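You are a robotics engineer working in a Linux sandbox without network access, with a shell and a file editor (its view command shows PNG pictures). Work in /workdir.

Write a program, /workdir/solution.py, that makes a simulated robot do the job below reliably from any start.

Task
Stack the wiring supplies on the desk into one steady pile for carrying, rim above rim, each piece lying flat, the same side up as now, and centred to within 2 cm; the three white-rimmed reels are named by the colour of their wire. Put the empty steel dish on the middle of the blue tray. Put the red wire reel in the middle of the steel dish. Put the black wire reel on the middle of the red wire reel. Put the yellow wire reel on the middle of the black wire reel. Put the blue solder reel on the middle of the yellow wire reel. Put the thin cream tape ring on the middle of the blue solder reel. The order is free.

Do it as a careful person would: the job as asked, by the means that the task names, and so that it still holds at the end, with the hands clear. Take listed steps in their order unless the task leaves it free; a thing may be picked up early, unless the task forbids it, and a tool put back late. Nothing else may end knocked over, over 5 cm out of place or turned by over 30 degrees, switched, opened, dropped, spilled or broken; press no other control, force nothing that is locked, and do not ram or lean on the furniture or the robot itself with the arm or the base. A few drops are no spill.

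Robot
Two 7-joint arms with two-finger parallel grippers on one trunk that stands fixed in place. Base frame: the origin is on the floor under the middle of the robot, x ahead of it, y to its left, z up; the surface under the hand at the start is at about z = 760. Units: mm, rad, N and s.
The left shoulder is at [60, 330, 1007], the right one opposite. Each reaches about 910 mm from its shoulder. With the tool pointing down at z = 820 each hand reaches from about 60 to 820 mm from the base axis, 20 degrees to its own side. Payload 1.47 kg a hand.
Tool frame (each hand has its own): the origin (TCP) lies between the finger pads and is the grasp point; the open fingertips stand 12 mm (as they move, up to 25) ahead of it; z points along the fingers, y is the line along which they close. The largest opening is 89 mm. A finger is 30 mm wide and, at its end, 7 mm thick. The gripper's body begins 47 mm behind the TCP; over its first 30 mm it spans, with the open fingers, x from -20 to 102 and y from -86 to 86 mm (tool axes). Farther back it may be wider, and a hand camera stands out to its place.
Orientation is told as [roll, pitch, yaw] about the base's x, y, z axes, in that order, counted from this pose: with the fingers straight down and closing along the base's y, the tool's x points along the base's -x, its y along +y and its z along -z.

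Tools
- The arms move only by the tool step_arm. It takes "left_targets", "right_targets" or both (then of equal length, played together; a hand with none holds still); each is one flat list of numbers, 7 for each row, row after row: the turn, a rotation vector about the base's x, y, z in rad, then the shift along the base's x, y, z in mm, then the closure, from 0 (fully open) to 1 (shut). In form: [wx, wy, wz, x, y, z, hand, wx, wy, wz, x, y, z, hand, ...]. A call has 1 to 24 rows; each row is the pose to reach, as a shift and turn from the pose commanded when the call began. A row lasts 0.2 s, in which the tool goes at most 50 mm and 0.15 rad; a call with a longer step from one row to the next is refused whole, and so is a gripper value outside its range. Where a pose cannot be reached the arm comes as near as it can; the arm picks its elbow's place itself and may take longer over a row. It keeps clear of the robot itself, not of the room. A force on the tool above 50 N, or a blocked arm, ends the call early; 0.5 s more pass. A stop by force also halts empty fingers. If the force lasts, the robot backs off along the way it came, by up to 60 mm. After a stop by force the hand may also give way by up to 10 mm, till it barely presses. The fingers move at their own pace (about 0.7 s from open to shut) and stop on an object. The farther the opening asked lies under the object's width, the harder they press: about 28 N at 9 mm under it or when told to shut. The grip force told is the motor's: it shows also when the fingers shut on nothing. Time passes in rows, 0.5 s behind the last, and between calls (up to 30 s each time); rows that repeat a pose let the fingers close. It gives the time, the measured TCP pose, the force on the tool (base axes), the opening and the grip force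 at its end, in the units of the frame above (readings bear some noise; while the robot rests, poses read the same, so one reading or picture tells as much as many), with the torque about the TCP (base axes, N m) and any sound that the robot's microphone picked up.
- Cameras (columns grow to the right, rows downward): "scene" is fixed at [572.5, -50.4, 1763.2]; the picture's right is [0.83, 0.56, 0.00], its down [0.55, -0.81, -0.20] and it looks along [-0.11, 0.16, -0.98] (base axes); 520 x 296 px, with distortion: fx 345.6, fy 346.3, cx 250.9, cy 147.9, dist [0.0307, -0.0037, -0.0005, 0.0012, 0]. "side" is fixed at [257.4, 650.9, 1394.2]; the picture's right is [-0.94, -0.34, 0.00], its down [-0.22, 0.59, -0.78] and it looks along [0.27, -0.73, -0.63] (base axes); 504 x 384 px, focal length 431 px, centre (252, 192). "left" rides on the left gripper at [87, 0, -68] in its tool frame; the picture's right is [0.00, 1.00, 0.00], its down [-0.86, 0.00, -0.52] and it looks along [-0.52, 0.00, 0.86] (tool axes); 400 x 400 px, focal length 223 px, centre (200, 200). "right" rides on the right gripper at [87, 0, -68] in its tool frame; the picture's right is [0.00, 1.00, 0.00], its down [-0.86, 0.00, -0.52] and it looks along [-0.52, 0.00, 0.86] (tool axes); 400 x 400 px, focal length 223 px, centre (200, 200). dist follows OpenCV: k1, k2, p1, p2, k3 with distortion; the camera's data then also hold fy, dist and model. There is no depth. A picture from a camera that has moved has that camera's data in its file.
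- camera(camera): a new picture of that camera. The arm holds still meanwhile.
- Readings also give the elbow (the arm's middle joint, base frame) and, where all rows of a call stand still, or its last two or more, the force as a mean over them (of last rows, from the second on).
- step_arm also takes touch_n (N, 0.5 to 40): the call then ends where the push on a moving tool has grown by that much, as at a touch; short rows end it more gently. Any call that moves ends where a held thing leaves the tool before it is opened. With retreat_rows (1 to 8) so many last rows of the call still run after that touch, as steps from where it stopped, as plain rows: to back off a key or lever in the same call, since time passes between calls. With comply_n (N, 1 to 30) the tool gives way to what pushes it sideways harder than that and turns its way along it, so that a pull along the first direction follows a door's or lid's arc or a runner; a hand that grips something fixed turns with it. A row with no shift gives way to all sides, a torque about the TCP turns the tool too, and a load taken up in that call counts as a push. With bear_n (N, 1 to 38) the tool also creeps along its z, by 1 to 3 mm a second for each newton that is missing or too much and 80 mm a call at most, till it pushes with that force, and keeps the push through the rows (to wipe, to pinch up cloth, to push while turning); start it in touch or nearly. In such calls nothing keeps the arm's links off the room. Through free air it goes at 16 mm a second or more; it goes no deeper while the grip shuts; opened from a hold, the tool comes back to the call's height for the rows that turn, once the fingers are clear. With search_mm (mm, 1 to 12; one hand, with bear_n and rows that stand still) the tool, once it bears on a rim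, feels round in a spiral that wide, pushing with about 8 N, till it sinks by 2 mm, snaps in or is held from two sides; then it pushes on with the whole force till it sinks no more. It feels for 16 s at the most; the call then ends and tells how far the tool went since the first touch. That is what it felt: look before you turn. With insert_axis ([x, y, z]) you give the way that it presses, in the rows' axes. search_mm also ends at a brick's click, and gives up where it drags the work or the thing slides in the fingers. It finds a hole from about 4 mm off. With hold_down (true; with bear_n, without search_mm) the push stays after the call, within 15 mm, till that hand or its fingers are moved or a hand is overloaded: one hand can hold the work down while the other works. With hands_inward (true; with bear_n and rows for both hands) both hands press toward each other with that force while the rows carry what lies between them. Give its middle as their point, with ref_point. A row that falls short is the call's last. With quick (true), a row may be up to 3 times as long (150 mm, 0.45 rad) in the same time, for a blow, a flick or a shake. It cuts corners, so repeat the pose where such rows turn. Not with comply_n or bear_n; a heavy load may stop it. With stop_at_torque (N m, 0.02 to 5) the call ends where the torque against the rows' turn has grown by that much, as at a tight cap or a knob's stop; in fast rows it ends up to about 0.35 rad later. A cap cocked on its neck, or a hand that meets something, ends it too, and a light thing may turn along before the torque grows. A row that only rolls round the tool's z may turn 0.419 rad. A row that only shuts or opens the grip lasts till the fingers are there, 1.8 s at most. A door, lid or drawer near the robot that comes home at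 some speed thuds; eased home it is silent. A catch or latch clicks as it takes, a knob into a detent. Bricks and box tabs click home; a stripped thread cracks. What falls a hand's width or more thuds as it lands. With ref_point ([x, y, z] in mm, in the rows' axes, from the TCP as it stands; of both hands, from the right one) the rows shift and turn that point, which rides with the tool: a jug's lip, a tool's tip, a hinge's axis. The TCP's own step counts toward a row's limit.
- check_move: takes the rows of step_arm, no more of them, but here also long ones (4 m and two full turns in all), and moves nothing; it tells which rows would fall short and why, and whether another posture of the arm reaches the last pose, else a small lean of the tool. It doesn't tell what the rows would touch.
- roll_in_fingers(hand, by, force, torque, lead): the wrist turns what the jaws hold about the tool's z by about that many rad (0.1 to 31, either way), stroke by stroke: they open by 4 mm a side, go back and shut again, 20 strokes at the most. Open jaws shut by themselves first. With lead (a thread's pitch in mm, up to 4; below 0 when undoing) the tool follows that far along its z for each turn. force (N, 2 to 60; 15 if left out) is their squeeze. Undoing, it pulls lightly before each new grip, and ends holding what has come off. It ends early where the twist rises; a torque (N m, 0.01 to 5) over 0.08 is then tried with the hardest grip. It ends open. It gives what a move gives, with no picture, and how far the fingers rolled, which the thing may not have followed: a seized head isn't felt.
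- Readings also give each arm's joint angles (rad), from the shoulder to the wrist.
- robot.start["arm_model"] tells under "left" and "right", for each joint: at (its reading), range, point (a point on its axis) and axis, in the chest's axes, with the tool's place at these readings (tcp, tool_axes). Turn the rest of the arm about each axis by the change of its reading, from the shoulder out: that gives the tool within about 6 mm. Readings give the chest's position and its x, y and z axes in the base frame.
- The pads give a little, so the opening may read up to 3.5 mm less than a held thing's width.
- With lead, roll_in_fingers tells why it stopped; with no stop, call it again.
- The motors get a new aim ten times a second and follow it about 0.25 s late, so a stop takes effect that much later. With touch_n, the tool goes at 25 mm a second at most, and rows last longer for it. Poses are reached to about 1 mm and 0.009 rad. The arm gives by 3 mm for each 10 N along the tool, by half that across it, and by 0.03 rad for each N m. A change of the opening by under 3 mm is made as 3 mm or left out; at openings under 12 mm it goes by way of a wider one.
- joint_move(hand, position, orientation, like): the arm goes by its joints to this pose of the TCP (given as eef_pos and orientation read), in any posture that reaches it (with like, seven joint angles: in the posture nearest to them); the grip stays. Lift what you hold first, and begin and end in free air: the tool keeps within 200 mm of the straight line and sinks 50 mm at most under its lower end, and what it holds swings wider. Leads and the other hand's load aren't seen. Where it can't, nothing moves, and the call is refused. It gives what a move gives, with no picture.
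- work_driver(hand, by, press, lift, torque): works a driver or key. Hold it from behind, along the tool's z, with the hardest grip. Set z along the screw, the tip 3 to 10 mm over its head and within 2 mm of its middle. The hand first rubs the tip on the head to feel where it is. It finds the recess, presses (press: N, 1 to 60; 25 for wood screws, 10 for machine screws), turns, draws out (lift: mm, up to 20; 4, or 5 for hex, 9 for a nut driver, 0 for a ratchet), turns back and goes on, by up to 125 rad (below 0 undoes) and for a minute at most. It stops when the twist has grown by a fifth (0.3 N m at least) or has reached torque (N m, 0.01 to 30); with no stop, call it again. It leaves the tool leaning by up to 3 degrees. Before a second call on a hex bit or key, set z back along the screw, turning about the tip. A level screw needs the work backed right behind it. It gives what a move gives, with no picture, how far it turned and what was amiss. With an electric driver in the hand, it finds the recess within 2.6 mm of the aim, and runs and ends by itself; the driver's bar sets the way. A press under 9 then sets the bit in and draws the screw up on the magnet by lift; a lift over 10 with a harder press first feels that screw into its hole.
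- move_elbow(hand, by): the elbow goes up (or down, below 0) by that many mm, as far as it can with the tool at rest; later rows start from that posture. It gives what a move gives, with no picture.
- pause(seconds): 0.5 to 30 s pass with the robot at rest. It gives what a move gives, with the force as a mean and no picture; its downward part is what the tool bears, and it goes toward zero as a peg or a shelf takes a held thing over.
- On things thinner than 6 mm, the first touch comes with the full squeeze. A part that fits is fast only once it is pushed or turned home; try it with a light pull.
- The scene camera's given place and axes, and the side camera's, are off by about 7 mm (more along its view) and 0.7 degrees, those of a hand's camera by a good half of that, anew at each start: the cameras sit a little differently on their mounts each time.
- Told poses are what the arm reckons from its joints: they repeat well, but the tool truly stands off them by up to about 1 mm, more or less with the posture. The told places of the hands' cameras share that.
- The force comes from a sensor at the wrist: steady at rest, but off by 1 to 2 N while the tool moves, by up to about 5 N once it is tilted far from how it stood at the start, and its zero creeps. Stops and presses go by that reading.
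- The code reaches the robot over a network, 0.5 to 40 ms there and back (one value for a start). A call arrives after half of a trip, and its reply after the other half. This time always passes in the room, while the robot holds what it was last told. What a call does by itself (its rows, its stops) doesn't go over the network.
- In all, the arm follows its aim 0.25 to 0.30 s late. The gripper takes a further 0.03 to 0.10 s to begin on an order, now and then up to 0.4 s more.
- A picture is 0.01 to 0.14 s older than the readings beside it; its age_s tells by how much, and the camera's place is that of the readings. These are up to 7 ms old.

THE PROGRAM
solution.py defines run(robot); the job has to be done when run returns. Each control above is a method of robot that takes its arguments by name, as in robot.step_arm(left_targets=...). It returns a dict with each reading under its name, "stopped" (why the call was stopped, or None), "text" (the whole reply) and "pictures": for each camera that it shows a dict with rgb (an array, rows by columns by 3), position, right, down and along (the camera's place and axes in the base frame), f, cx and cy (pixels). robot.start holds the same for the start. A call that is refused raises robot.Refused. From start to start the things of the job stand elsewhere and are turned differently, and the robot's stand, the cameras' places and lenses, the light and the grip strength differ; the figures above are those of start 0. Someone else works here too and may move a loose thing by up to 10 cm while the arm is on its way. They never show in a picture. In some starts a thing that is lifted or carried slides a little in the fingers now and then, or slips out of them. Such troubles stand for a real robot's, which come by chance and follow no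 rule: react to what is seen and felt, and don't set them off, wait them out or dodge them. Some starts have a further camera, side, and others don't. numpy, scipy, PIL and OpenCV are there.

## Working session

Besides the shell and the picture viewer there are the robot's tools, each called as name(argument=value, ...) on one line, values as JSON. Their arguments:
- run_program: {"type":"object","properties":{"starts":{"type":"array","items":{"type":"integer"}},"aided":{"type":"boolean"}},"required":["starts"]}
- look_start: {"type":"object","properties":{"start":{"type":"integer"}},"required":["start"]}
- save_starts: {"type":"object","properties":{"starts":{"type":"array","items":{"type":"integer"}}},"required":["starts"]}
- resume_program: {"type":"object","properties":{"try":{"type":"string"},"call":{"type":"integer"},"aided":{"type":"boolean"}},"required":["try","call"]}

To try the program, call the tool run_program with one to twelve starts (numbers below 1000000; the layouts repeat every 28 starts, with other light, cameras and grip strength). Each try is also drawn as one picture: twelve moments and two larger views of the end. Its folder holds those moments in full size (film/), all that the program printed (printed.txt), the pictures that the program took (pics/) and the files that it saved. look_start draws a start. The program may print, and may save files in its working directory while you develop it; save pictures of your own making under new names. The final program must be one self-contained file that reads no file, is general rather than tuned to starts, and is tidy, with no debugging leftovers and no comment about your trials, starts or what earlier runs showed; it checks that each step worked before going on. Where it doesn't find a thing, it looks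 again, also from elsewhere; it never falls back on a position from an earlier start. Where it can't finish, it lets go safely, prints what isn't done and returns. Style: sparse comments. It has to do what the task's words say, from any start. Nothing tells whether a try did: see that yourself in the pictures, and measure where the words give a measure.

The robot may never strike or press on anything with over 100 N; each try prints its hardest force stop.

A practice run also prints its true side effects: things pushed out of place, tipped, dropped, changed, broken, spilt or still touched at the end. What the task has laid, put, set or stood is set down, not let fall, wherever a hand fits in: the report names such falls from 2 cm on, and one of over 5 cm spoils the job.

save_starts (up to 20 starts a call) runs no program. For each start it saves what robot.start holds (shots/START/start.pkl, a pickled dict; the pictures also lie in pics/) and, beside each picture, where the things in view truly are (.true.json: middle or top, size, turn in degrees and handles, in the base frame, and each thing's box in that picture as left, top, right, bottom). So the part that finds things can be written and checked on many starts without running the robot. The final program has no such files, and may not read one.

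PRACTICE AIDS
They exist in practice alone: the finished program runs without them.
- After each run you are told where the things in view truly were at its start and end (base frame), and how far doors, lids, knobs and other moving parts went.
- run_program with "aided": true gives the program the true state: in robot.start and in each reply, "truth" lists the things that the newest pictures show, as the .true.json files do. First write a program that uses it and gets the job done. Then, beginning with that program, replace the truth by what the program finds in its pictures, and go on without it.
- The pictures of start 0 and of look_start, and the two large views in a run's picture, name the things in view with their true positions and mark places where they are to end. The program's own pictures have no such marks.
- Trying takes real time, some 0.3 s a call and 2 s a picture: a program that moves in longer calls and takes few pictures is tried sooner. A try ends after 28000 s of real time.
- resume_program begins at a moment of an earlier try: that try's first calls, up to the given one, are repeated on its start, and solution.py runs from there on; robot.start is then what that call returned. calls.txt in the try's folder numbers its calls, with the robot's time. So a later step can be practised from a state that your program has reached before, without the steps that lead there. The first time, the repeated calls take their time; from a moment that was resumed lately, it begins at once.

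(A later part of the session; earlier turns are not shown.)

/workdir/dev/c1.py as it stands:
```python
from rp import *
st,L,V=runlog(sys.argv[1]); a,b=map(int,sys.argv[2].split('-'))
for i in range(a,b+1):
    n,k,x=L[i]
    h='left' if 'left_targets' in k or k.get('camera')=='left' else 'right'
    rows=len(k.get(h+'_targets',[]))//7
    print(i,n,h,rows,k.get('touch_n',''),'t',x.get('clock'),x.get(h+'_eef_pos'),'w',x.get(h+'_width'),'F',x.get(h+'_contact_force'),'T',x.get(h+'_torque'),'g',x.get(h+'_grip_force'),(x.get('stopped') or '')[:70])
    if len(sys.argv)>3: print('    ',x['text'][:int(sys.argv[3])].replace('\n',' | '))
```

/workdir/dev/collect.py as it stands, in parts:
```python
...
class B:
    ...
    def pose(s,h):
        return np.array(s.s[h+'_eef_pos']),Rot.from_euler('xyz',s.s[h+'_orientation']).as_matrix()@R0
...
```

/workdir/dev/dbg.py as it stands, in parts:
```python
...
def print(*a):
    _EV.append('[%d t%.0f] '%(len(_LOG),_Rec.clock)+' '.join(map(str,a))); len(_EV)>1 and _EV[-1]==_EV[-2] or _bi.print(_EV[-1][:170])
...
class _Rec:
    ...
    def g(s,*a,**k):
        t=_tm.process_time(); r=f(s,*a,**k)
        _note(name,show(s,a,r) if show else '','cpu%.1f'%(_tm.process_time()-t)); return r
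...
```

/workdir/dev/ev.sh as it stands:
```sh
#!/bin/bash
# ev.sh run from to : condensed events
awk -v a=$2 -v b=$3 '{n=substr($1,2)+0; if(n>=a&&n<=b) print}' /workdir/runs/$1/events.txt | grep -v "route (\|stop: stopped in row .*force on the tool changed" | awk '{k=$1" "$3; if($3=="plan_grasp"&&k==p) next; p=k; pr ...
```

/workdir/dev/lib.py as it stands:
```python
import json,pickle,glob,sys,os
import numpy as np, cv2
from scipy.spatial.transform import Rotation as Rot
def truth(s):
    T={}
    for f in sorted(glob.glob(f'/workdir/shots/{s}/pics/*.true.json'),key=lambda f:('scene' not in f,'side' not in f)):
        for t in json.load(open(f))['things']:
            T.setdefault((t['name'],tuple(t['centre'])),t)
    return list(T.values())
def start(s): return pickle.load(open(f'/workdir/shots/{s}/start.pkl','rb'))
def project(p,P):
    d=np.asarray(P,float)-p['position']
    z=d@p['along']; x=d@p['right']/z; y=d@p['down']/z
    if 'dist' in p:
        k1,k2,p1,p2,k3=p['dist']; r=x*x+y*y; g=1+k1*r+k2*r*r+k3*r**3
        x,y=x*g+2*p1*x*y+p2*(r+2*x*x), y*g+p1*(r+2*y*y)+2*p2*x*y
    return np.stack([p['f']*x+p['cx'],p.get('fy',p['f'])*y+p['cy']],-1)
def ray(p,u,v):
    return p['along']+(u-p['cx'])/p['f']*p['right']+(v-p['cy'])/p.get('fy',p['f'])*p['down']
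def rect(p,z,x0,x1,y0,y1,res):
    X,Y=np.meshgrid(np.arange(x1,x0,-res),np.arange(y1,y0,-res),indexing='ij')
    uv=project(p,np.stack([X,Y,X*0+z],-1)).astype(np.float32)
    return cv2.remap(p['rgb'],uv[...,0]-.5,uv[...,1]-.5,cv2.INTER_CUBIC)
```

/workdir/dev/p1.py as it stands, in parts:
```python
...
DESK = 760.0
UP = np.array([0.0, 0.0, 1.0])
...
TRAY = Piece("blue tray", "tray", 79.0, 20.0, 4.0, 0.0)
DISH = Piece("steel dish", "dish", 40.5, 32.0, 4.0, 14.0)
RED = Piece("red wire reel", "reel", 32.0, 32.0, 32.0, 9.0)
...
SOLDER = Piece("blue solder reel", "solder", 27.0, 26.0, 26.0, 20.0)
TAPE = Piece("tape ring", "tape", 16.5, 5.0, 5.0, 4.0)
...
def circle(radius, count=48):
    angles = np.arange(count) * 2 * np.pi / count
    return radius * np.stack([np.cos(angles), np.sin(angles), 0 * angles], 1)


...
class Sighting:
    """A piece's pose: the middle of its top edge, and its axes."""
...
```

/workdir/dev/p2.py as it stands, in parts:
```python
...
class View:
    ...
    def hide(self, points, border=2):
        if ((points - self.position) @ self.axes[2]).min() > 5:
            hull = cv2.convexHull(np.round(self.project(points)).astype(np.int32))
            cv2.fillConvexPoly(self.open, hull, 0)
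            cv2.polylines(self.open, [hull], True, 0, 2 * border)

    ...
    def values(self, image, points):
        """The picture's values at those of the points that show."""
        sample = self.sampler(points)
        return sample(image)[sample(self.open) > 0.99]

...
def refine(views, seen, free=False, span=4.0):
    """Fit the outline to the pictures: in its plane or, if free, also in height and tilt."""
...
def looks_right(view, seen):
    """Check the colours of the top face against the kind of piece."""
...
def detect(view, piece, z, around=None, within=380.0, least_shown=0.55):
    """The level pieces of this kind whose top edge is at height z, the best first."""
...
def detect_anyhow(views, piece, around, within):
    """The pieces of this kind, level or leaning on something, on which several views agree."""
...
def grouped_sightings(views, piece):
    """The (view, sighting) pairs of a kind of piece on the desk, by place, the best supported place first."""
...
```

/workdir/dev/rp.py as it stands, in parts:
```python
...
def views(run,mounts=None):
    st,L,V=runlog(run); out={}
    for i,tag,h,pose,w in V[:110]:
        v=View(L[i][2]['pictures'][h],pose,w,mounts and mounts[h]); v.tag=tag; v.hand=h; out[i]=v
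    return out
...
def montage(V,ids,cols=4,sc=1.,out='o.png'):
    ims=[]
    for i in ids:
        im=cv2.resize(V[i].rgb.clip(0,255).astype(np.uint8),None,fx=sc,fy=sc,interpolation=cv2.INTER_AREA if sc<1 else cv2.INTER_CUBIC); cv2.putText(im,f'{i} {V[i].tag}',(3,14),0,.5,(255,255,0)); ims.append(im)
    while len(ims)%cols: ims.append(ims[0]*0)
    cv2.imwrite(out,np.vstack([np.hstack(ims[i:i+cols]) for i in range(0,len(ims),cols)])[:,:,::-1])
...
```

```bash
cd /workdir; dev/ev.sh 016_start83 56 135 200; dev/ev.sh 016_start83 176 192 200; dev/ev.sh 016_start83 255 294 200
```

```text
[56 t97] first_survey ([[0.2, -1.4, -2.6, -0.4, -1, 0.5], [-0.9, -2, 6.6, 2.1, 1.2, -6]], {'yellow wire reel': [636.3, -165.9], 'red wire reel': [569.5, -50.6], 'black wire reel': [453.9, -204], 'blue
[59 t137] recount (1, [439.1, -70.3, 780], [439.1, -70.3, 780])
[59 t137] plan_grasp ('steel dish', 'left', [276.3, 172.7, 793, 10, -0, 0], 25)
[63 t149] recognise ('steel dish', 1, ([276.9, 173.1, 792], 0, 77.8, 100))
[65 t152] feel (False, 'goal', [276.9, 173.1, 793, 10, -0, 0], 'short', [0.4, -0.3, 0.1])
[67 t155] pick ('steel dish', [(80.3, [277.8, 173.3, 800.9, 10.2, 0.1, 0.5])])
[67 t155] plan_setting [439.5, -70.1, 797.3, 0, 0.1, 0]
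[68 t155] measure_load ([0.4, 0, 1.3], 'tilt', 0.1)
[68 t155] plan_lookout ([35.4, 35.4, 0], 'hazard', 1)
[70 t160] measure_load ([0.4, 0, 1.3], 'tilt', 0.6)
[72 t162] measure_load ([-3.4, 0.2, 1.3], 'tilt', 0.6)
[75 t168] feel (True, 'goal', [434, -69.7, 776.3, 0, -0, -0.2], 'short', [-0.2, 0.3, 28.6])
[76 t168] measure_load ([-3.4, 0.2, 1.3], 'tilt', 0.6)
[77 t169] Setback: the steel dish didn't come to rest where it should
[79 t173] measure_load ([-3.4, 0.2, 1.3], 'tilt', 0.5)
[79 t173] recount (1, [434.6, -69, 780], [434.6, -69, 780])
[79 t173] plan_setting [431.3, -69, 797.3, 0, -0.1, 0]
[80 t173] measure_load ([-3.4, 0.2, 1.3], 'tilt', 0.5)
[80 t173] plan_lookout ([48.3, 12.9, 0], 'hazard', 1)
[82 t177] measure_load ([-3.4, 0.2, 1.3], 'tilt', 0.5)
[84 t179] measure_load ([-3.4, 0.2, 1.3], 'tilt', 0.5)
[86 t183] feel (True, 'goal', [430.8, -69, 776.3, 0, -0.1, 0], 'short', [0, -0.3, 27.6])
[87 t183] measure_load ([-3.4, 0.2, 1.3], 'tilt', 0.5)
[88 t185] Setback: the steel dish didn't come to rest where it should
[90 t189] measure_load ([-3.4, 0.2, 1.3], 'tilt', 0.6)
[90 t189] recount (1, [434.1, -68.9, 780], [434.1, -68.9, 780])
[90 t189] plan_setting [430.8, -68.9, 797.3, 0, -0.1, 0]
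[91 t189] measure_load ([-3.4, 0.2, 1.3], 'tilt', 0.6)
[91 t189] plan_lookout ([48.3, 12.9, 0], 'hazard', 1)
[93 t193] measure_load ([-3.4, 0.2, 1.3], 'tilt', 0.5)
[95 t195] measure_load ([-3.4, 0.2, 1.3], 'tilt', 0.3)
[97 t199] feel (True, 'goal', [430.7, -68.9, 776.3, -0.1, -0.1, 0.3], 'short', [-0.4, -0.4, 26.8])
[101 t204] stack ([433.9, -68.7, 780], None)
[101 t204] Setback: the steel dish doesn't lie flat on the middle of the blue tray
[105 t217] recount (2, [433.3, -69.2, 780], [433.3, -69.2, 796])
[105 t217] plan_grasp ('red wire reel', 'right', [569.5, -50.6, 802.9, -20, -0, 0], 25)
[108 t222] recognise ('red wire reel', 1, ([569.6, -51.2, 792], 0, 100, 100))
[110 t225] feel (False, 'goal', [569.6, -51.2, 802.9, -20, -0, 0], 'short', [-0.2, 0.1, 0.5])
[112 t228] pick ('red wire reel', [(62.9, [569.9, -51.2, 810.9, -20, 0.3, -0.3])])
[112 t228] plan_setting [433.2, -69.3, 811.3, 0, 0.3, 0]
[113 t228] measure_load ([-0.1, 0.1, 11.3], 'tilt', 0)
[113 t228] plan_lookout ([86.9, -23.3, 0], 'hazard', 0)
[115 t232] measure_load ([-0.1, -0.2, 11.3], 'tilt', 0.4)
[117 t234] measure_load ([-0.1, -0.4, 11.3], 'tilt', 0.4)
[119 t239] feel (True, 'goal', [431.4, -68.9, 795.3, 0, -0.1, -0.2], 'short', [0.7, 0.3, 30.1])
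[120 t239] measure_load ([-0.1, -0, 11.3], 'tilt', 0.4)
[121 t240] Setback: the red wire reel didn't come to rest where it should
[123 t244] measure_load ([-0.1, -0.5, 11.3], 'tilt', 0.8)
[123 t244] recount (2, [433.1, -69.6, 780], [433.1, -69.6, 796])
[123 t244] plan_setting [433.5, -69.2, 811.3, 0, -0.3, 0]
[124 t244] measure_load ([-0.1, -0.5, 11.3], 'tilt', 0.8)
[124 t244] plan_lookout ([86.9, -23.3, 0], 'hazard', 0)
[126 t248] measure_load ([-0.1, -0.2, 11.3], 'tilt', 0.5)
[128 t251] measure_load ([-0.1, -0.1, 11.3], 'tilt', 0.5)
[130 t255] feel (True, 'goal', [431.6, -69.1, 795.3, -0.2, -0, 0.1], 'short', [0.3, -0.1, 30])
[131 t255] measure_load ([-0.1, -0.2, 11.3], 'tilt', 0.5)
[132 t257] Setback: the red wire reel didn't come to rest where it should
[134 t261] measure_load ([-0.1, -0.5, 11.3], 'tilt', 0.4)
[134 t261] recount (2, [433.2, -69.4, 780], [433.2, -69.4, 796])
[134 t261] plan_setting [433.3, -69, 811.3, 0, -0, 0]
[135 t261] measure_load ([-0.1, -0.6, 11.3], 'tilt', 0.4)
[135 t261] plan_lookout ([86.9, -23.3, 0], 'hazard', 0)
[176 t324] Setback: the red wire reel didn't come to rest where it should
[178 t328] measure_load ([-0.1, -0.3, 11.3], 'tilt', 0.5)
[178 t328] recount (2, [432.9, -69.5, 780], [432.9, -69.5, 796])
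[178 t328] plan_setting [433.1, -69.3, 811.3, 0, -0.1, 0]
[179 t328] measure_load ([-0.1, -0.4, 11.3], 'tilt', 0.5)
[179 t328] plan_lookout ([86.9, -23.3, 0], 'hazard', 0.1)
[181 t332] measure_load ([-0.1, -0.2, 11.3], 'tilt', 0.2)
[183 t334] measure_load ([4.1, -0, 11.3], 'tilt', 0.4)
[186 t341] feel (True, 'goal', [436.6, -68.9, 795.3, -0.2, -0.1, -0.2], 'short', [-0.1, 0.2, 21.3])
[190 t346] stack ([432.3, -68.9, 796], ('red wire reel', [435.4, -69, 800]))
[190 t346] plan_grasp ('black wire reel', 'right', [453.9, -204, 787.9, -50, -0, 0], 25)
[255 t442] measure_load ([-4.6, 0.3, 18.9], 'tilt', 0)
[255 t442] plan_lookout ([70, 0, 0], 'hazard', 0)
[258 t450] measure_load ([-4.6, 0.3, 18.9], 'tilt', 0.4)
[261 t453] measure_load ([-4.6, 0.3, 18.9], 'tilt', 0.4)
[263 t458] feel (True, 'goal', [426, -65.5, 880.1, -20, 14.9, 0.1], 'short', [0.5, -0.1, 14.9])
[267 t462] stack ([434.9, -68.2, 864], None)
[267 t462] Setback: the blue solder reel doesn't lie flat on the middle of the yellow wire reel
[270 t468] recount (5, [433.6, -69.2, 780], [433.6, -69.2, 864])
[270 t468] plan_grasp ('blue solder reel', 'right', [419.7, -63.9, 891.9, -10, -0, 0], 25)
[273 t472] recognise ('blue solder reel', 1, ([420.8, -64.6, 890], 0, 100, 100))
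[275 t476] feel (False, 'goal', [420.8, -64.6, 891.9, -10, -0, 0], 'short', [-0.4, 1.2, -0])
[277 t478] pick ('blue solder reel', [(53.9, [421.7, -64, 899.8, -10.1, 0.1, -0.1])])
[277 t478] plan_setting [433.8, -69.3, 891.7, -20, 0.1, 0]
[278 t478] measure_load ([0.3, 0, 1.7], 'tilt', 0.1)
[278 t478] plan_lookout ([86.9, -23.3, 0], 'hazard', 0)
[280 t482] measure_load ([0.3, 0, 1.7], 'tilt', 0.2)
[282 t484] measure_load ([0.3, 0.1, 1.7], 'tilt', 0.2)
[284 t488] feel (True, 'goal', [435.5, -68.5, 864.7, -19.8, -0, -0.1], 'short', [0.2, 0.2, 27.1])
[288 t492] stack ([435.2, -68.2, 864], ('blue solder reel', [435.8, -68.4, 890]))
[291 t498] recount (7, [432.9, -69.2, 780], [432.9, -69.2, 895])
[293 t500] recount (7, [432.8, -69, 780], [432.8, -69, 895])
[294 t504] The pile is complete.
```

```bash
cd /workdir/dev; cat t22.py | head -40; python3 - <<'E'
from rp import *
V=views('016_start83')
montage(V,[67,69,71,75,100,114,116,119,182,189,254,260],4,0.85)
E
```

```text
from rp import *
def draw(v,seen,sc=1.):
    im=cv2.resize(v.rgb.clip(0,255).astype(np.uint8),None,fx=sc,fy=sc,interpolation=cv2.INTER_CUBIC)
    for s in seen:
        for p in v.project(s.world(outline(s.piece,36)[0])): cv2.circle(im,tuple(((p+.5)*sc).astype(int).tolist()),1,(255,0,0),-1)
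    return im
if __name__=='__main__':
    V=calibrated('013_start81'); W=calibrated('013_start69')
    ims=[]
    for i,s in ((58,Sighting(DISH,[534,134,792])),(181,Sighting(DISH,[487,-66,796])),(214,Sighting(RED,[488,-66,800]))):
        f=refine([V[i]],s); print(i,f.top,f.quality,f.shown,looks_right(V[i],f),[c.top for c in candidates(V[i],s.piece,s.top[2],s.top,60,.2)]); ims.append(draw(V[i],[f]))
    s=Sighting(SOLDER,[340.6,-61,794]); f=refine([W[171]],s); print(f.top,f.quality,f.shown); ims.append(draw(W[171],[f]))
    cv2.imwrite('o.png',np.hstack(ims)[:,:,::-1])
```

View /workdir/dev/o.png

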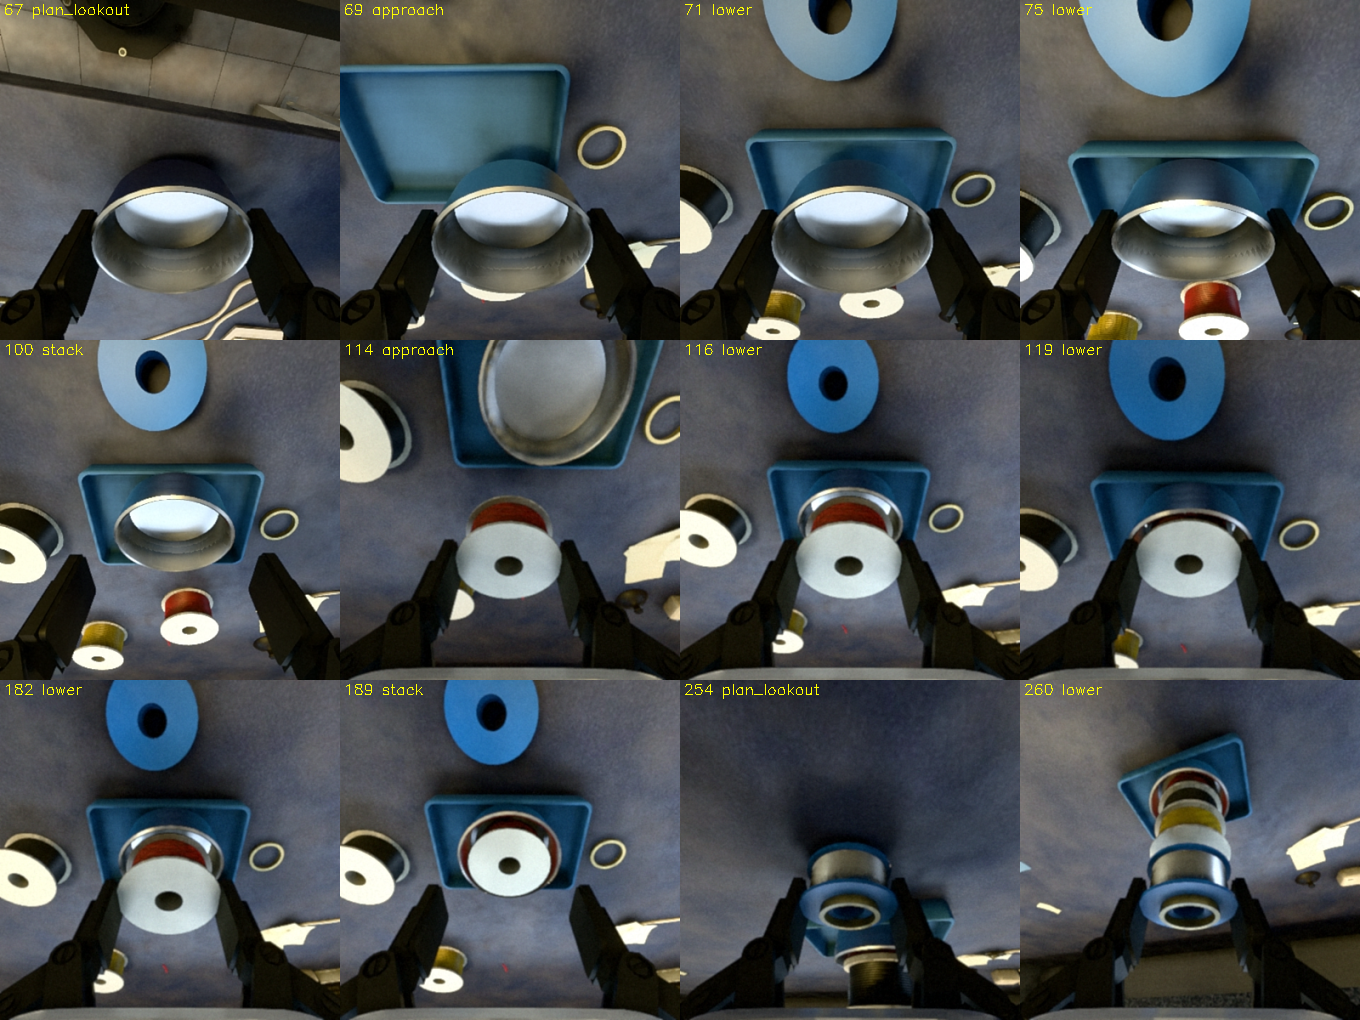

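```bash
cd /workdir/dev; for r in 71-76 84-85 95-99 116-119 128-129 139-140 183-186 260-262; do python3 c1.py 016_start83 $r | cut -c1-190; echo; done; python3 c1.py 016_start83 117-117 900
```

```text
71 camera left 0  t None None w None F None T None g None 
72 step_arm left 3  t 163.3 [434.1, -69.4, 826.3] w 80.3 F [0.2, 0.3, -0.4] T [-0.03, 0.02, 0.0] g 24.0 
73 step_arm left 24 3.0 t 166.5 [433.7, -70.2, 805.0] w 80.3 F [-0.2, 0.3, -0.7] T [-0.03, -0.03, 0.0] g 22.6 stopped in row 13 (left hand): the force on the tool changed by as muc
74 pause right 0  t 167.5 [280.6, -289.4, 1079.4] w 88.7 F [0.2, 0.3, -0.2] T [-0.03, 0.03, -0.01] g 0.1 
75 camera left 0  t None None w None F None T None g None 
76 step_arm left 5  t 169.2 [433.9, -70.0, 834.6] w 80.3 F [-0.3, 0.4, -0.5] T [-0.05, -0.05, 0.0] g 22.8 

84 step_arm left 24 3.0 t 182.3 [431.7, -68.6, 803.1] w 79.5 F [-0.1, 0.3, -0.2] T [-0.03, -0.06, 0.0] g 27.2 stopped in row 14 (left hand): the force on the tool changed by as muc
85 pause right 0  t 183.4 [280.6, -289.4, 1079.4] w 88.7 F [0.5, 0.2, -0.1] T [-0.02, 0.07, -0.01] g 0.1 

95 step_arm left 24 3.0 t 198.1 [431.2, -68.9, 802.8] w 79.5 F [0.0, 0.4, 0.4] T [-0.03, -0.04, 0.0] g 27.1 stopped in row 14 (left hand): the force on the tool changed by as muc
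96 pause right 0  t 199.2 [280.6, -289.4, 1079.4] w 88.7 F [0.2, 0.0, -0.1] T [0.01, 0.03, 0.0] g 0.0 
97 step_arm left 3  t 200.3 [430.5, -69.2, 803.8] w 79.5 F [-0.4, 0.0, -0.3] T [0.01, -0.06, 0.0] g 26.9 
98 step_arm left 3  t 201.7 [430.4, -69.2, 803.8] w 88.4 F [-0.4, 0.1, 0.4] T [0.0, -0.06, 0.0] g 0.2 
99 step_arm left 7  t 203.7 [430.4, -69.5, 843.1] w 88.4 F [-0.3, 0.2, 0.1] T [-0.01, -0.04, -0.01] g 0.0 

116 camera right 0  t None None w None F None T None g None 
117 step_arm right 24 3.0 t 237.8 [432.0, -68.6, 825.3] w 62.1 F [0.5, 0.0, -0.4] T [0.0, 0.03, 0.0] g 26.2 stopped in row 16 (right hand): the force on the tool changed by as mu
118 pause right 0  t 238.8 [432.1, -68.6, 825.4] w 62.1 F [0.4, -0.1, 0.0] T [0.0, 0.04, 0.01] g 27.1 
119 camera right 0  t None None w None F None T None g None 

128 step_arm right 24 3.0 t 254.4 [432.0, -69.2, 825.3] w 62.1 F [0.5, 0.3, 0.0] T [0.0, 0.01, -0.01] g 26.7 stopped in row 16 (right hand): the force on the tool changed by as mu
129 pause right 0  t 255.4 [431.9, -69.2, 825.3] w 62.1 F [0.4, 0.2, 0.0] T [-0.01, 0.02, 0.0] g 26.8 

139 step_arm right 24 3.0 t 271.0 [431.9, -68.9, 825.1] w 62.1 F [0.8, 0.2, -0.3] T [-0.01, 0.05, 0.0] g 27.3 stopped in row 16 (right hand): the force on the tool changed by as mu
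140 pause right 0  t 272.0 [431.8, -68.9, 825.2] w 62.1 F [0.7, 0.1, -0.2] T [-0.01, 0.06, 0.01] g 27.1 

183 step_arm right 3  t 335.3 [436.5, -68.5, 852.0] w 62.1 F [0.1, 0.0, -1.3] T [0.0, 0.02, 0.01] g 27.2 
184 step_arm right 24 3.0 t 339.9 [436.5, -68.7, 816.5] w 62.1 F [0.2, 0.3, 0.0] T [0.0, 0.05, 0.0] g 26.3 stopped in row 21 (right hand): the force on the tool changed by as mu
185 pause right 0  t 341.0 [436.5, -68.7, 816.6] w 62.1 F [0.2, 0.2, 0.1] T [-0.02, 0.04, 0.0] g 26.6 
186 step_arm right 3  t 342.1 [436.7, -68.7, 817.1] w 62.1 F [0.2, 0.3, -1.1] T [-0.04, 0.04, 0.0] g 26.5 

260 camera right 0  t None None w None F None T None g None 
261 step_arm right 20 3.0 t 456.7 [426.3, -65.3, 895.0] w 53.1 F [0.0, 0.7, 0.0] T [-0.08, 0.04, -0.02] g 23.1 stopped in row 15 (right hand): the force on the tool changed by as mu
262 pause right 0  t 457.8 [426.5, -65.6, 895.0] w 53.1 F [0.2, 0.7, -0.3] T [-0.1, 0.04, -0.02] g 23.0 

117 step_arm right 24 3.0 t 237.8 [432.0, -68.6, 825.3] w 62.1 F [0.5, 0.0, -0.4] T [0.0, 0.03, 0.0] g 26.2 stopped in row 16 (right hand): the force on the tool changed by as mu
     clock: 237.8 | left_eef_pos: [279.9, 290.4, 1079.9] | left_orientation: [-0.003, -0.003, 0.351] | left_contact_force: [-0.2, 0.3, 0.3] | left_torque: [-0.02, -0.02, -0.01] | left_width: 88.4 | left_grip_force: 0.1 | left_joint angles: [0.054, -0.883, 0.07, 2.407, 0.056, 1.613, -2.691] | left_elbow: [-133.1, 337.0, 1233.0] | right_eef_pos: [432.0, -68.6, 825.3] | right_orientation: [-0.003, 0.002, 0.0] | right_contact_force: [0.5, 0.0, -0.4] | right_torque: [0.0, 0.03, 0.0] | right_width: 62.1 | right_grip_force: 26.2 | right_joint angles: [0.291, 0.18, 0.323, 2.279, -0.093, 0.698, -2.461] | right_elbow: [152.1, -285.1, 1286.0] | right joints allow a turn about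 the tool's z of: [5.585, -1.222] | chest position: [-0.1, 0.1, 1007.2] | chest axes: [[1.0, 0.0, 0.0], [0.0, 1.0, 0.0], [0.0, 0.0, 1.0]] | stopped in row 16 (right hand): the force on the tool changed by as much as was asked; the commanded pose now lies on the row's line
```

```bash
cd /workdir; for d in runs/014* runs/015* runs/016*; do echo $d $(grep -A1 "measure_load" $d/events.txt | grep -B0 "stop: " | wc -l); grep "feel (True" $d/events.txt | sed 's/.*short., //' | cut -d')' -f1 | tr '\n' ' ' | cut -c1-260; echo; done
```

```text
runs/014_start69 11
[0.5, 0.1, 21.4] [0.4, 0.4, 22.8] [0.6, 0.6, 30.8] [0.7, -0.1, 31.1] [0.2, -0.3, 5.1] [0.4, -0.6, 11.1] [0.5, 0.6, 27.1] 

runs/014_start72 11
[0.2, 0.1, 20.8] [-0.4, 0.6, 21.7] [0.4, -0.1, 30.8] [0.4, -0.0, 30.7] [0.6, -0.3, 4.7] [0.2, -0.5, 10.8] [0.5, 0.3, 27.0] 

runs/014_start81 11
[0.2, -0.0, 21.0] [0.5, -0.2, 21.6] [0.4, -0.1, 31.1] [-0.1, 0.1, 30.5] [-1.1, -0.9, 5.3] [0.4, -0.0, 5.0] [-0.0, -0.8, 11.0] [0.5, 0.1, 26.7] 

runs/015_start58 11
[0.1, -0.1, 21.6] [0.6, -0.0, 22.5] [0.0, 0.1, 30.7] [-0.2, -0.2, 30.4] [0.1, 0.2, 5.1] [-0.1, -0.3, 10.6] [0.1, -0.5, 26.6] 

runs/015_start59 11
[0.3, -0.5, 21.0] [0.6, 0.5, 20.9] [0.5, -0.2, 31.0] [0.0, 0.3, 31.2] [0.1, 0.3, 4.3] [0.1, -0.2, 11.0] [-0.0, 0.3, 26.9] 

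runs/015_start60 11
[0.3, -0.2, 21.0] [-0.4, 0.2, 21.9] [-0.1, 0.8, 31.2] [0.2, 0.4, 30.9] [0.5, 0.4, 4.8] [0.3, -0.5, 11.1] [0.1, -0.0, 26.8] 

runs/015_start62 11
[0.7, -0.5, 21.6] [0.3, 0.0, 22.3] [0.8, 0.6, 30.7] [0.4, 0.3, 30.6] [-0.4, -0.5, 5.0] [0.3, 0.4, 11.0] [0.2, -0.2, 27.1] 

runs/015_start64 11
[-0.3, 0.1, 21.2] [0.3, 0.2, 16.4] [0.2, 0.6, 30.8] [-0.1, 0.1, 31.4] [0.3, -0.2, 5.1] [-0.5, 0.1, 10.7] [0.3, -0.3, 27.1] 

runs/015_start65 11
[-0.1, 0.2, 21.0] [-0.1, -0.2, 22.0] [-0.1, 0.4, 31.2] [0.8, -0.0, 31.1] [-0.1, -0.4, 5.0] [-0.1, 0.0, 10.8] [-0.1, 0.9, 26.5] 

runs/015_start66 11
[-0.3, 0.3, 21.0] [0.0, -0.2, 22.3] [0.2, -0.3, 30.6] [0.5, -0.2, 30.8] [0.5, -0.1, 5.1] [0.1, 0.4, 10.9] [0.4, -0.3, 27.0] 

runs/016_start70 11
[0.4, -0.5, 23.2] [0.4, 0.3, 22.2] [-0.4, 0.2, 31.2] [0.6, 0.3, 34.6] [0.4, 0.0, 4.9] [-0.0, -0.5, 10.9] [0.6, 0.3, 26.7] 

runs/016_start71 11
[0.3, 0.1, 21.3] [0.3, -0.2, 21.6] [0.3, 0.3, 30.7] [0.5, 0.2, 32.6] [-0.3, -0.6, 4.7] [0.7, -0.5, 11.1] [0.6, 0.2, 26.8] 

runs/016_start75 11
[0.5, -0.2, 20.9] [0.6, 0.4, 22.4] [0.6, 0.0, 30.6] [0.1, 0.7, 30.8] [0.6, -0.3, 5.5] [0.6, 0.0, 10.9] [0.1, 0.3, 27.0] 

runs/016_start78 9
[0.2, -0.4, 20.3] [0.7, -0.3, 23.1] [-0.1, -0.3, 30.3] [0.7, 0.1, 31.3] [0.0, 0.1, 5.3] [3.5, 2.6, 5.3] 

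runs/016_start79 11
[-0.7, -0.3, 21.5] [0.4, -0.6, 22.7] [0.7, -0.3, 30.9] [0.6, 0.5, 32.4] [0.3, -0.4, 6.2] [0.3, -0.8, 11.0] [0.2, 0.1, 26.7] 

runs/016_start80 11
[-0.1, -0.4, 21.0] [0.7, -0.2, 22.1] [0.8, 0.3, 30.6] [0.2, 0.0, 30.9] [0.2, -0.3, 4.6] [-0.4, -0.3, 10.9] [0.1, 0.6, 27.2] 

runs/016_start82 11
[0.3, -0.0, 21.1] [0.1, 0.7, 21.9] [0.0, -0.0, 31.1] [0.1, 0.6, 30.7] [-0.2, -0.1, 4.6] [-0.0, -0.0, 11.0] [0.4, -0.3, 27.0] 

runs/016_start83 29
[-0.2, 0.3, 28.6] [0.0, -0.3, 27.6] [-0.4, -0.4, 26.8] [0.7, 0.3, 30.1] [0.3, -0.1, 30.0] [0.1, -0.3, 29.9] [0.2, -0.2, 29.5] [0.2, -0.3, 29.4] [0.6, 0.4, 29.3] [-0.1, 0.2, 21.3] [-0.1, 0.4, 31.1] [-0.3, -0.1, 31.1] [0.1, -0.3, 3.9] [-0.3, -0.1, 11.6] [0.5, -0
```

```bash
cd /workdir/dev; cat > t26.py <<'E'
from rp import *
import re,ast
def truth(run):
    return None
runs=sorted(os.path.basename(d) for d in glob.glob('/workdir/runs/01[456]*'))
def mounts_of(run):
    l=[x for x in open(f'/workdir/runs/{run}/events.txt') if 'first_survey' in x][0]
    m,loose=ast.literal_eval(l.split('first_survey ')[1].rsplit(' cpu',1)[0])
    return {h:np.array(x)*[1,1,1,1e-3,1e-3,1e-3] for h,x in zip(('right','left'),m)},loose
if __name__=='__main__':
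  for run in runs:
    M,loose=mounts_of(run); V=views(run,M); out={'right':[],'left':[]}
    for i,v in V.items():
        if v.tag!='pick': continue
        for p in (RED,SOLDER):
            for s in detect(v,p,DESK+p.height,v.pose[:3],15)[:1]:
                f=refine([v],s,True); out[v.hand].append('%s%.1f(%.0f)'%(p.kind[0],f.top[2]-s.top[2],f.tilt))
    print(run[4:],*[f"{h[0]} {(M[h]*[1,1,1,1e3,1e3,1e3])[:3]} {' '.join(out[h])} |" for h in out])
E
timeout 550 python3 t26.py; ls ../runs/016_start83; head -c 600 ../runs/016_start83/calls.txt
```

```text
start69 r [3.2 1.  2.8] r0.9(1) r1.1(1) r1.6(0) s1.3(1) | l [-5.4 -1.  -3.3]  |
start72 r [-2.6  1.  -2.9] r1.0(1) r0.7(1) r1.4(0) s0.8(1) | l [ -2.    3.3 -10.2]  |
start81 r [ 1.9 -1.1  3.6] r0.3(0) r0.4(1) r0.3(1) r0.5(1) s0.6(1) | l [-2.4 -1.5 12.2]  |
start58 r [ 1.4 -0.7  0.3] r0.8(1) r0.1(1) r0.7(1) s0.2(1) | l [-2.3 -0.8 -5.6]  |
start59 r [ 0.5  0.8 -4.5] r0.5(0) r0.1(1) r0.6(0) s0.4(1) | l [ 3.6 -0.5  2.1]  |
start60 r [ 3.8  1.  -2. ] r1.1(0) r1.0(1) r0.8(0) s1.7(1) | l [ 1.9 -0.2 -4.1]  |
start62 r [-1.2 -3.8  4.2] r1.2(0) r1.2(1) r1.1(0) | l [-2.6  0.1  5.7] s0.3(1) |
start64 r [-2.5  2.1 -0.3] r0.7(0) r0.9(0) r0.9(0) s1.2(0) | l [-3.1 -1.4  1.6]  |
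start65 r [ 0.5 -1.1 -1.4] r-0.2(1) r-0.1(0) s0.2(0) | l [-0.2  2.9 -1.7] r1.1(0) |
start66 r [ 2.1  0.6 -3.4] r0.8(1) r1.1(1) s1.4(1) | l [1.7 0.2 7.7] r0.0(1) |
start70 r [ 3.7  5.3 -5. ] r0.5(0) r0.2(1) r0.9(0) s0.3(1) | l [-1.9 -0.5  0.5]  |
start71 r [ 0.1  1.7 -3.8] r1.1(0) r0.7(0) r0.6(1) r0.8(0) s1.0(1) | l [ 0.4  1.9 -5.7]  |
start75 r [-0.5 -0.1  3. ] r1.2(1) r1.4(1) r1.5(1) s1.4(0) | l [-5.4  1.2  8.7]  |
start78 r [-3.5 -5.5 -6.1] r0.4(1) r0.8(1) | l [-0.4  2.5  5. ] r0.3(0) |
start79 r [ 2.  -1.2  0.7] r0.5(1) r0.4(0) r0.6(0) s0.5(1) | l [ 0.9  1.2 -7.1] r0.9(1) r0.9(1) |
start80 r [-0.9 -0.7 -0.1] r0.2(1) r0.4(1) s0.5(1) | l [-3.6 -1.1 -0.2] r1.2(1) |
start82 r [1.4 3.7 3.8] r0.7(0) r0.2(1) r0.6(0) s0.7(1) | l [-1.4 -1.7 -4.2]  |
start83 r [ 0.2 -1.4 -2.6] r1.1(1) r1.2(1) r2.0(0) s1.5(1) | l [-0.9 -2.   6.6]  |
calls.txt
events.txt
film
film.png
log.pkl
pics
printed.txt
solution.py
1 3.0 s step_arm
2 3.9 s move_elbow
3 6.5 s step_arm
4 8.9 s step_arm
5 10.3 s move_elbow
6 13.5 s step_arm
7 13.5 s camera
8 16.6 s step_arm
9 16.6 s camera
10 20.3 s step_arm
11 20.3 s camera
12 24.5 s step_arm
13 24.6 s camera
14 29.2 s step_arm
15 29.2 s camera
16 34.7 s step_arm
17 37.3 s step_arm
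18 37.3 s camera
19 39.5 s step_arm
20 39.6 s camera
21 41.8 s step_arm
22 41.8 s camera
23 44.1 s step_arm
24 44.1 s camera
25 46.3 s step_arm
26 46.4 s camera
27 48.6 s step_arm
28 48.6 s camera
29 50.9 s step_arm
30 50.9 s camera
31 55.7 s step_arm
32 59.4 s step_arm
33 59.4 s camera
34 62.5 
```

```bash
cd /workdir; dev/ev.sh 016_start83 243 256 200; for d in runs/01[2456]*; do echo -n "${d:9} "; grep "measure_load\|\] pick" $d/events.txt | python3 -c "
import sys,re,ast
prev=None;o=[]
for l in sys.stdin:
    if '] pick' in l: prev=None; name=l.split(\"'\")[1].split()[0]; continue
    v=ast.literal_eval(l.split('measure_load ')[1].rsplit(' cpu',1)[0])[0]
    if prev is None and abs(v[0])>2: o.append((name,l.split()[0],'first',v))
    if prev and abs(v[0]-prev[0])+abs(v[2]-prev[2])>1: o.append((name,l.split()[0],prev,v))
    prev=v
print(*o)"; done
```

```text
[243 t428] feel (True, 'goal', [328.8, -77.8, 799.7, 0.1, -2, 0.1], 'short', [-0.3, -0.1, 11.6])
[247 t432] stack ([336.6, -79.3, 786], ('tape ring', [337.9, -77.7, 791]))
[247 t432] plan_grasp ('blue solder reel', 'right', [341.2, -80.2, 791.2, -10, 15, 0], 25)
[250 t436] recognise ('blue solder reel', 1, ([336.6, -78.7, 786], 0, 100, 100))
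[252 t440] feel (False, 'goal', [341.3, -79.5, 791.2, -10, 15, 0], 'short', [-0.4, 0.2, -0.3])
[254 t442] pick ('blue solder reel', [(53.1, [340.6, -79.5, 798.8, -9.9, 14.9, -0.3])])
[254 t442] plan_setting [438.9, -69.7, 895.1, -20, 14.9, 0]
[255 t442] measure_load ([-4.6, 0.3, 18.9], 'tilt', 0)
[255 t442] plan_lookout ([70, 0, 0], 'hazard', 0)
start29 ('black', '[106', 'first', [-6.8, -0.5, -4.1]) ('tape', '[216', 'first', [11.2, -0.5, 22.0])
start39 ('steel', '[68', [-0.2, -1.0, 1.4], [-1.4, -0.4, 10.6]) ('tape', '[178', 'first', [12.7, -0.2, 21.3]) ('tape', '[201', 'first', [-7.9, 0.0, 20.6]) ('blue', '[241', 'first', [3.5, -1.9, -6.8]) ('blue', '[244', [3.5, -1.9, -6.8], [-4.9, 0.3, 0.7])
start5 ('yellow', '[125', [0.4, -0.2, -4.2], [1.4, -0.2, 2.2]) ('tape', '[142', 'first', [-7.8, 0.0, 20.7])
start69 ('blue', '[168', 'first', [5.9, 0.0, 2.5])
start72 ('tape', '[150', 'first', [8.6, 1.5, 21.1])
start81 ('steel', '[72', [0.2, 0.0, 1.3], [-4.2, -1.1, 1.3]) ('tape', '[180', 'first', [11.0, -1.6, 21.8]) ('blue', '[203', 'first', [6.1, 0.0, 3.5])
start58 ('tape', '[149', 'first', [11.4, 0.8, 22.0])
start59 ('tape', '[149', 'first', [10.7, -0.7, 21.5])
start60 ('tape', '[150', 'first', [10.1, 0.8, 21.5])
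start62 
start64 ('red', '[93', [-1.0, 0.0, 10.6], [1.8, -0.7, 13.6]) ('red', '[95', [1.8, -0.7, 13.6], [-0.8, 0.1, 16.6])
start65 
start66 ('tape', '[146', 'first', [7.4, 0.0, 20.4])
start70 ('steel', '[74', [-0.4, 0.0, 1.7], [2.0, 0.3, 7.7]) ('yellow', '[132', [0.2, -0.6, -3.5], [4.1, -0.8, -3.5])
start71 ('tape', '[164', 'first', [11.8, 0.0, 21.3])
start75 ('tape', '[144', 'first', [11.3, 1.3, 22.3])
start78 ('black', '[110', [-0.2, 0.0, -4.5], [2.9, 0.2, 13.5])
start79 ('yellow', '[167', [0.2, 0.2, -3.7], [2.9, -0.1, -0.7]) ('tape', '[186', 'first', [13.1, 0.2, 22.1])
start80 
start82 ('tape', '[150', 'first', [8.9, 1.4, 21.2])
start83 ('steel', '[72', [0.4, 0.0, 1.3], [-3.4, 0.2, 1.3]) ('red', '[183', [-0.1, -0.2, 11.3], [4.1, -0.0, 11.3]) ('tape', '[235', 'first', [-8.4, 0.1, 19.4]) ('blue', '[255', 'first', [-4.6, 0.3, 18.9])
```

```bash
cd /workdir/dev; cat > t27.py <<'E'
from t26 import *
from t22 import draw
run='016_start78'
M,loose=mounts_of(run); V=views(run,M)
ids=[i for i in V if 148<=i<=182]; print([(i,V[i].tag) for i in ids])
L=[i for i in ids if V[i].tag=='look_at']
for a,b in ((L[1],L[2]),(L[1],L[3]),(L[4],L[5])):
    vs=[V[a],V[b]]
    for v in vs: print([(s.top,round(s.quality,2)) for s in detect(v,TAPE,791,[286,-15],40)])
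    f=refine(vs,refine(vs,Sighting(TAPE,[290,-17,789]),True,9),True); print(a,b,f.top,f.tilt,f.quality,f.shown,[looks_right(v,f) for v in vs])
    print([(s.top,s.tilt) for s in detect_anyhow(vs,TAPE,[300,0,800],160)])
montage(V,[150]+L[:7],4,0.8)
E
timeout 550 python3 t27.py
```

```text
[(148, 'plan_lookout'), (150, 'approach'), (157, 'look_at'), (159, 'look_at'), (163, 'look_at'), (166, 'look_at'), (176, 'look_at'), (178, 'look_at'), (181, 'look_at')]
[(array([298. ,  -8.3, 791. ]), np.float64(1.0))]
[(array([299.1,  -9.8, 791. ]), np.float64(1.0))]
159 163 [297.5  -8.3 794.4] 2.5654917700262647 1.0 1.0 [np.True_, np.True_]
[(array([297.5,  -8.3, 794.4]), 2.545876617887758)]
[(array([298. ,  -8.3, 791. ]), np.float64(1.0))]
[(array([297.7,  -7.8, 791. ]), np.float64(1.0))]
159 166 [296.3 -12.  793.1] 49.12389499302539 0.7152777777777778 1.0 [np.True_, np.True_]
[(array([297.6,  -8.3, 792. ]), 0.7833333360288923)]
[(array([289.2, -20.1, 791. ]), np.float64(1.0))]
[(array([289.8, -22.1, 791. ]), np.float64(0.99))]
176 178 [288.9 -19.7 795.1] 4.145671983247731 0.9930555555555556 1.0 [np.True_, np.True_]
[(array([288.9, -19.7, 795.1]), 4.186519691939602)]
```

View /workdir/dev/o.png

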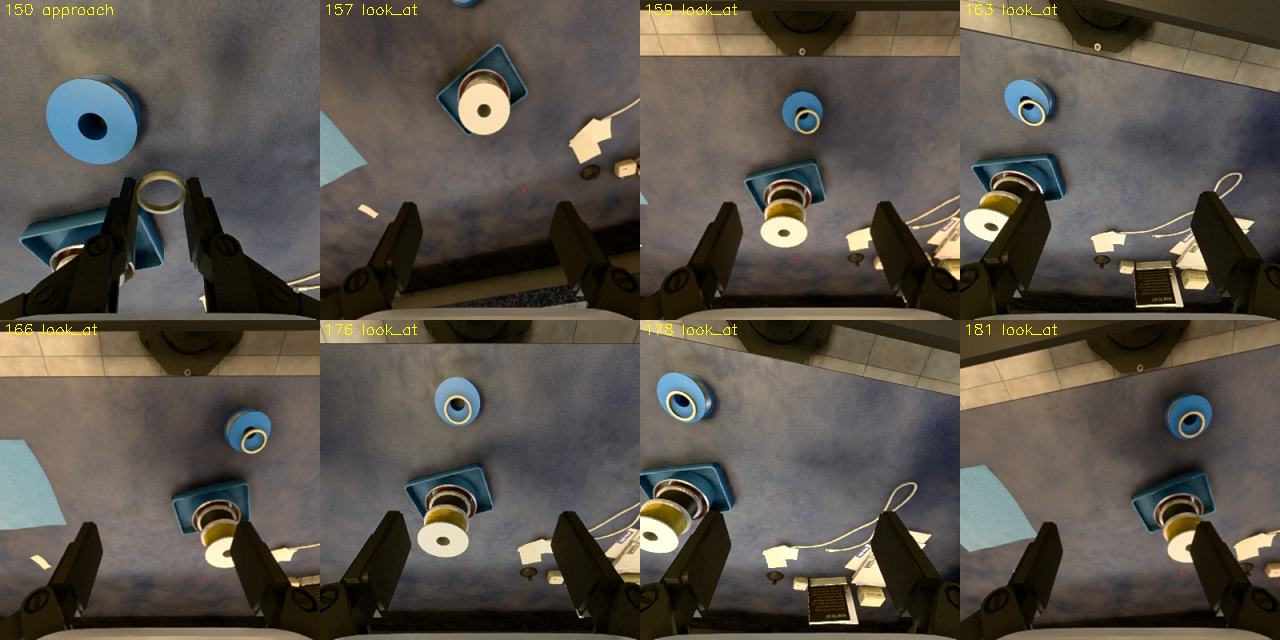

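```bash
cd /workdir/dev; cat > t28.py <<'E'
from t26 import *
allruns=sorted(os.path.basename(d) for d in glob.glob('/workdir/runs/01[13456]*') if os.path.exists(d+'/log.pkl'))
for run in allruns:
    try: M,loose=mounts_of(run)
    except Exception: continue
    V=[v for v in views(run,M).values() if v.tag=='tour'][:24]
    G=grouped_sightings(V,TAPE)
    print(run,[(len(g),g[0][1].top[:2].round().tolist(),round(max(s.quality*s.shown for _,s in g),2)) for g in G[:3]],flush=True)
E
timeout 570 python3 t28.py | sed 's/np.float64//g'
```

```text
011_start18 [(14, [839.0, 5.0], (1.0))]
011_start29 [(7, [838.0, 282.0], (1.0))]
011_start39 [(9, [830.0, 251.0], (1.0)), (1, [421.0, 376.0], (0.65))]
011_start53 [(10, [846.0, 190.0], (1.0)), (1, [420.0, 278.0], (0.71))]
013_start57 [(7, [837.0, 284.0], (1.0))]
013_start68 [(10, [593.0, 245.0], (1.0))]
013_start69 [(10, [497.0, 67.0], (1.0))]
013_start73 [(9, [588.0, 213.0], (1.0)), (1, [781.0, 321.0], (0.65))]
013_start81 [(10, [847.0, 193.0], (1.0))]
014_start69 [(10, [498.0, 67.0], (1.0))]
014_start72 [(14, [633.0, 144.0], (1.0))]
014_start81 [(10, [846.0, 191.0], (1.0))]
015_start58 [(15, [742.0, 68.0], (1.0)), (1, [533.0, 241.0], (0.47))]
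015_start59 [(17, [749.0, 63.0], (1.0)), (1, [1073.0, -65.0], (0.67))]
015_start60 [(15, [725.0, 10.0], (1.0)), (1, [535.0, 239.0], (0.53))]
015_start62 [(11, [544.0, 43.0], (1.0))]
015_start64 [(17, [652.0, 21.0], (1.0)), (1, [1077.0, -60.0], (0.74)), (1, [773.0, 317.0], (0.65))]
015_start65 [(10, [438.0, 54.0], (1.0)), (1, [1080.0, -62.0], (0.65))]
015_start66 [(11, [537.0, 70.0], (1.0))]
016_start70 [(10, [492.0, 31.0], (1.0))]
016_start71 [(15, [784.0, 87.0], (1.0)), (1, [537.0, 238.0], (0.53))]
016_start75 [(15, [755.0, 24.0], (1.0))]
016_start78 [(9, [459.0, 104.0], (1.0)), (1, [536.0, 236.0], (0.46))]
016_start79 [(16, [761.0, 36.0], (1.0)), (1, [537.0, 239.0], (0.49))]
016_start80 [(7, [425.0, 156.0], (1.0)), (1, [1082.0, -72.0], (0.68))]
016_start82 [(14, [727.0, 104.0], (1.0)), (1, [1073.0, -62.0], (0.71)), (1, [535.0, 238.0], (0.44))]
016_start83 [(10, [448.0, 27.0], (1.0)), (1, [774.0, 249.0], (0.65))]
```

```bash
cd /workdir/dev; cat > t29.py <<'E'
from t26 import *
T={'72':(490,-70,492,-70),'81':(490,-70,486,-68),'69':(440,-70,440,-70),'58':(287,-195,289,-194),'59':(440,-20,440,-17),'60':(440,-20,440,-16),'62':(401,-198,402,-199),'64':(311,-182,311,-182),'65':(330,-190,331,-190),'66':(414,57,411,58),'70':(324,-233,324,-231),'71':(329,-157,330,-156),'75':(430,3,431,4),'78':(429,-42,431,-40),'79':(293,-177,294,-178),'80':(435,35,435,34),'82':(440,-20,441,-17),'83':(440,-70,434,-68)}
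for run in runs:
    M,loose=mounts_of(run); V=views(run,M); t=np.array(T[run[-2:]],float)
    ap=[v for v in V.values() if v.tag=='approach']; st=[v for v in V.values() if v.tag=='stack'][0]
    rc=[v for v in V.values() if v.tag=='look_at'][0]
    tr=detect(rc,TRAY,780,t[:2],30,0.3)[0]
    def f(v,s):
        v.hide(np.array([v.pose[:3]])+np.vstack([circle(41),circle(36)-32*UP])) if s.piece is TRAY else None
        r=refine([v],s); return r
    a=f(ap[0],tr); d=Sighting(DISH,[*t[2:],796]); b=refine([st],d)
    nxt=[v for i,v in V.items() if v.tag=='approach' and abs(v.opening-63)<3][0]; c=refine([nxt],d)
    print(run[-2:],'tray survey',np.array(loose['blue tray'])-t[:2],'recount',tr.top[:2]-t[:2],'appr',a.top[:2]-t[:2],'%.2f'%a.shown,'| dish stack',b.top[:2]-t[2:],'appr',c.top[:2]-t[2:],'%.2f %.2f'%(c.shown,c.quality))
E
timeout 570 python3 t29.py
```

```text
69 tray survey [-0.6  1. ] recount [-0.4  0.6] appr [-0.4  0.3] 0.56 | dish stack [-1.1  1. ] appr [-0.8 -0.2] 0.76 1.00
72 tray survey [-0.8  1.2] recount [-1.   1.2] appr [-0.4  1.1] 0.50 | dish stack [-1.7  1.1] appr [-1.   0.4] 0.71 1.00
81 tray survey [-0.3 -0.2] recount [-0.4 -0.1] appr [-0.2  1.8] 0.61 | dish stack [ 0.4 -0.9] appr [-0.5 -0.6] 0.71 1.00
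58 tray survey [0.2 1.4] recount [-0.4  0.5] appr [0.  0.6] 0.60 | dish stack [-0.6  0.7] appr [-1.  -0.9] 0.82 1.00
59 tray survey [-1.1 -0.2] recount [-1.3 -0.1] appr [-0.8  1.6] 0.58 | dish stack [-0.1 -0.4] appr [-0.5  0.1] 0.71 1.00
60 tray survey [-0.3  0.8] recount [0.2 0.3] appr [-1.3  4. ] 0.56 | dish stack [-1.  -0.2] appr [ 0.6 -1.1] 0.68 1.00
62 tray survey [-1.9  0.6] recount [-1.4  0.5] appr [-1.  -0.9] 0.57 | dish stack [-0.8  0.1] appr [-1.5 -0.2] 0.74 1.00
64 tray survey [-1.4  0.9] recount [-0.9  0.3] appr [-2.4 -0.8] 0.46 | dish stack [-0.7 -1. ] appr [-0.4  0.3] 0.85 0.98
65 tray survey [-1.3  1.5] recount [0.  0.5] appr [1.4 1. ] 0.57 | dish stack [0.9 0.6] appr [0.9 0.2] 0.75 0.98
66 tray survey [-1.1  0.5] recount [-1.   0.6] appr [-3.9  0.6] 0.51 | dish stack [-1.4 -0. ] appr [-1.4 -0.4] 0.74 1.00
70 tray survey [-0.6  1. ] recount [-0.6  0.9] appr [-1.1 -0.4] 0.53 | dish stack [-0.8 -0.8] appr [-1.1 -0.4] 0.85 0.97
71 tray survey [-0.5  0.9] recount [-0.3  0.6] appr [0.8 1.2] 0.54 | dish stack [-0.2  0.2] appr [-0.4  0.3] 0.81 1.00
75 tray survey [-0.5  0.7] recount [0.1 0.8] appr [0.2 0.7] 0.54 | dish stack [-0.4 -0.1] appr [-0.1 -0.8] 0.76 1.00
78 tray survey [0.8 0.2] recount [0.1 0.2] appr [1.8 1. ] 0.54 | dish stack [1.5 1.3] appr [1.5 1.4] 0.71 1.00
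79 tray survey [0.8 0.5] recount [0.7 0.2] appr [ 2.2 -0.8] 0.54 | dish stack [0.3 0.3] appr [0.6 0. ] 0.76 0.98
80 tray survey [ 0.2 -0.5] recount [ 0.7 -0.3] appr [ 1.  -0.4] 0.56 | dish stack [ 1.2 -0.4] appr [ 1.2 -0.2] 0.82 1.00
82 tray survey [-0.8  0.7] recount [-0.3  0.6] appr [-1.2  3.1] 0.57 | dish stack [-1.7  0.3] appr [-0.6 -0.3] 0.76 1.00
83 tray survey [-1.9 -0.1] recount [-0.8 -0.3] appr [-2.7  0.6] 0.69 | dish stack [4.3 1.3] appr [-2.8 -1.3] 0.71 0.63
```

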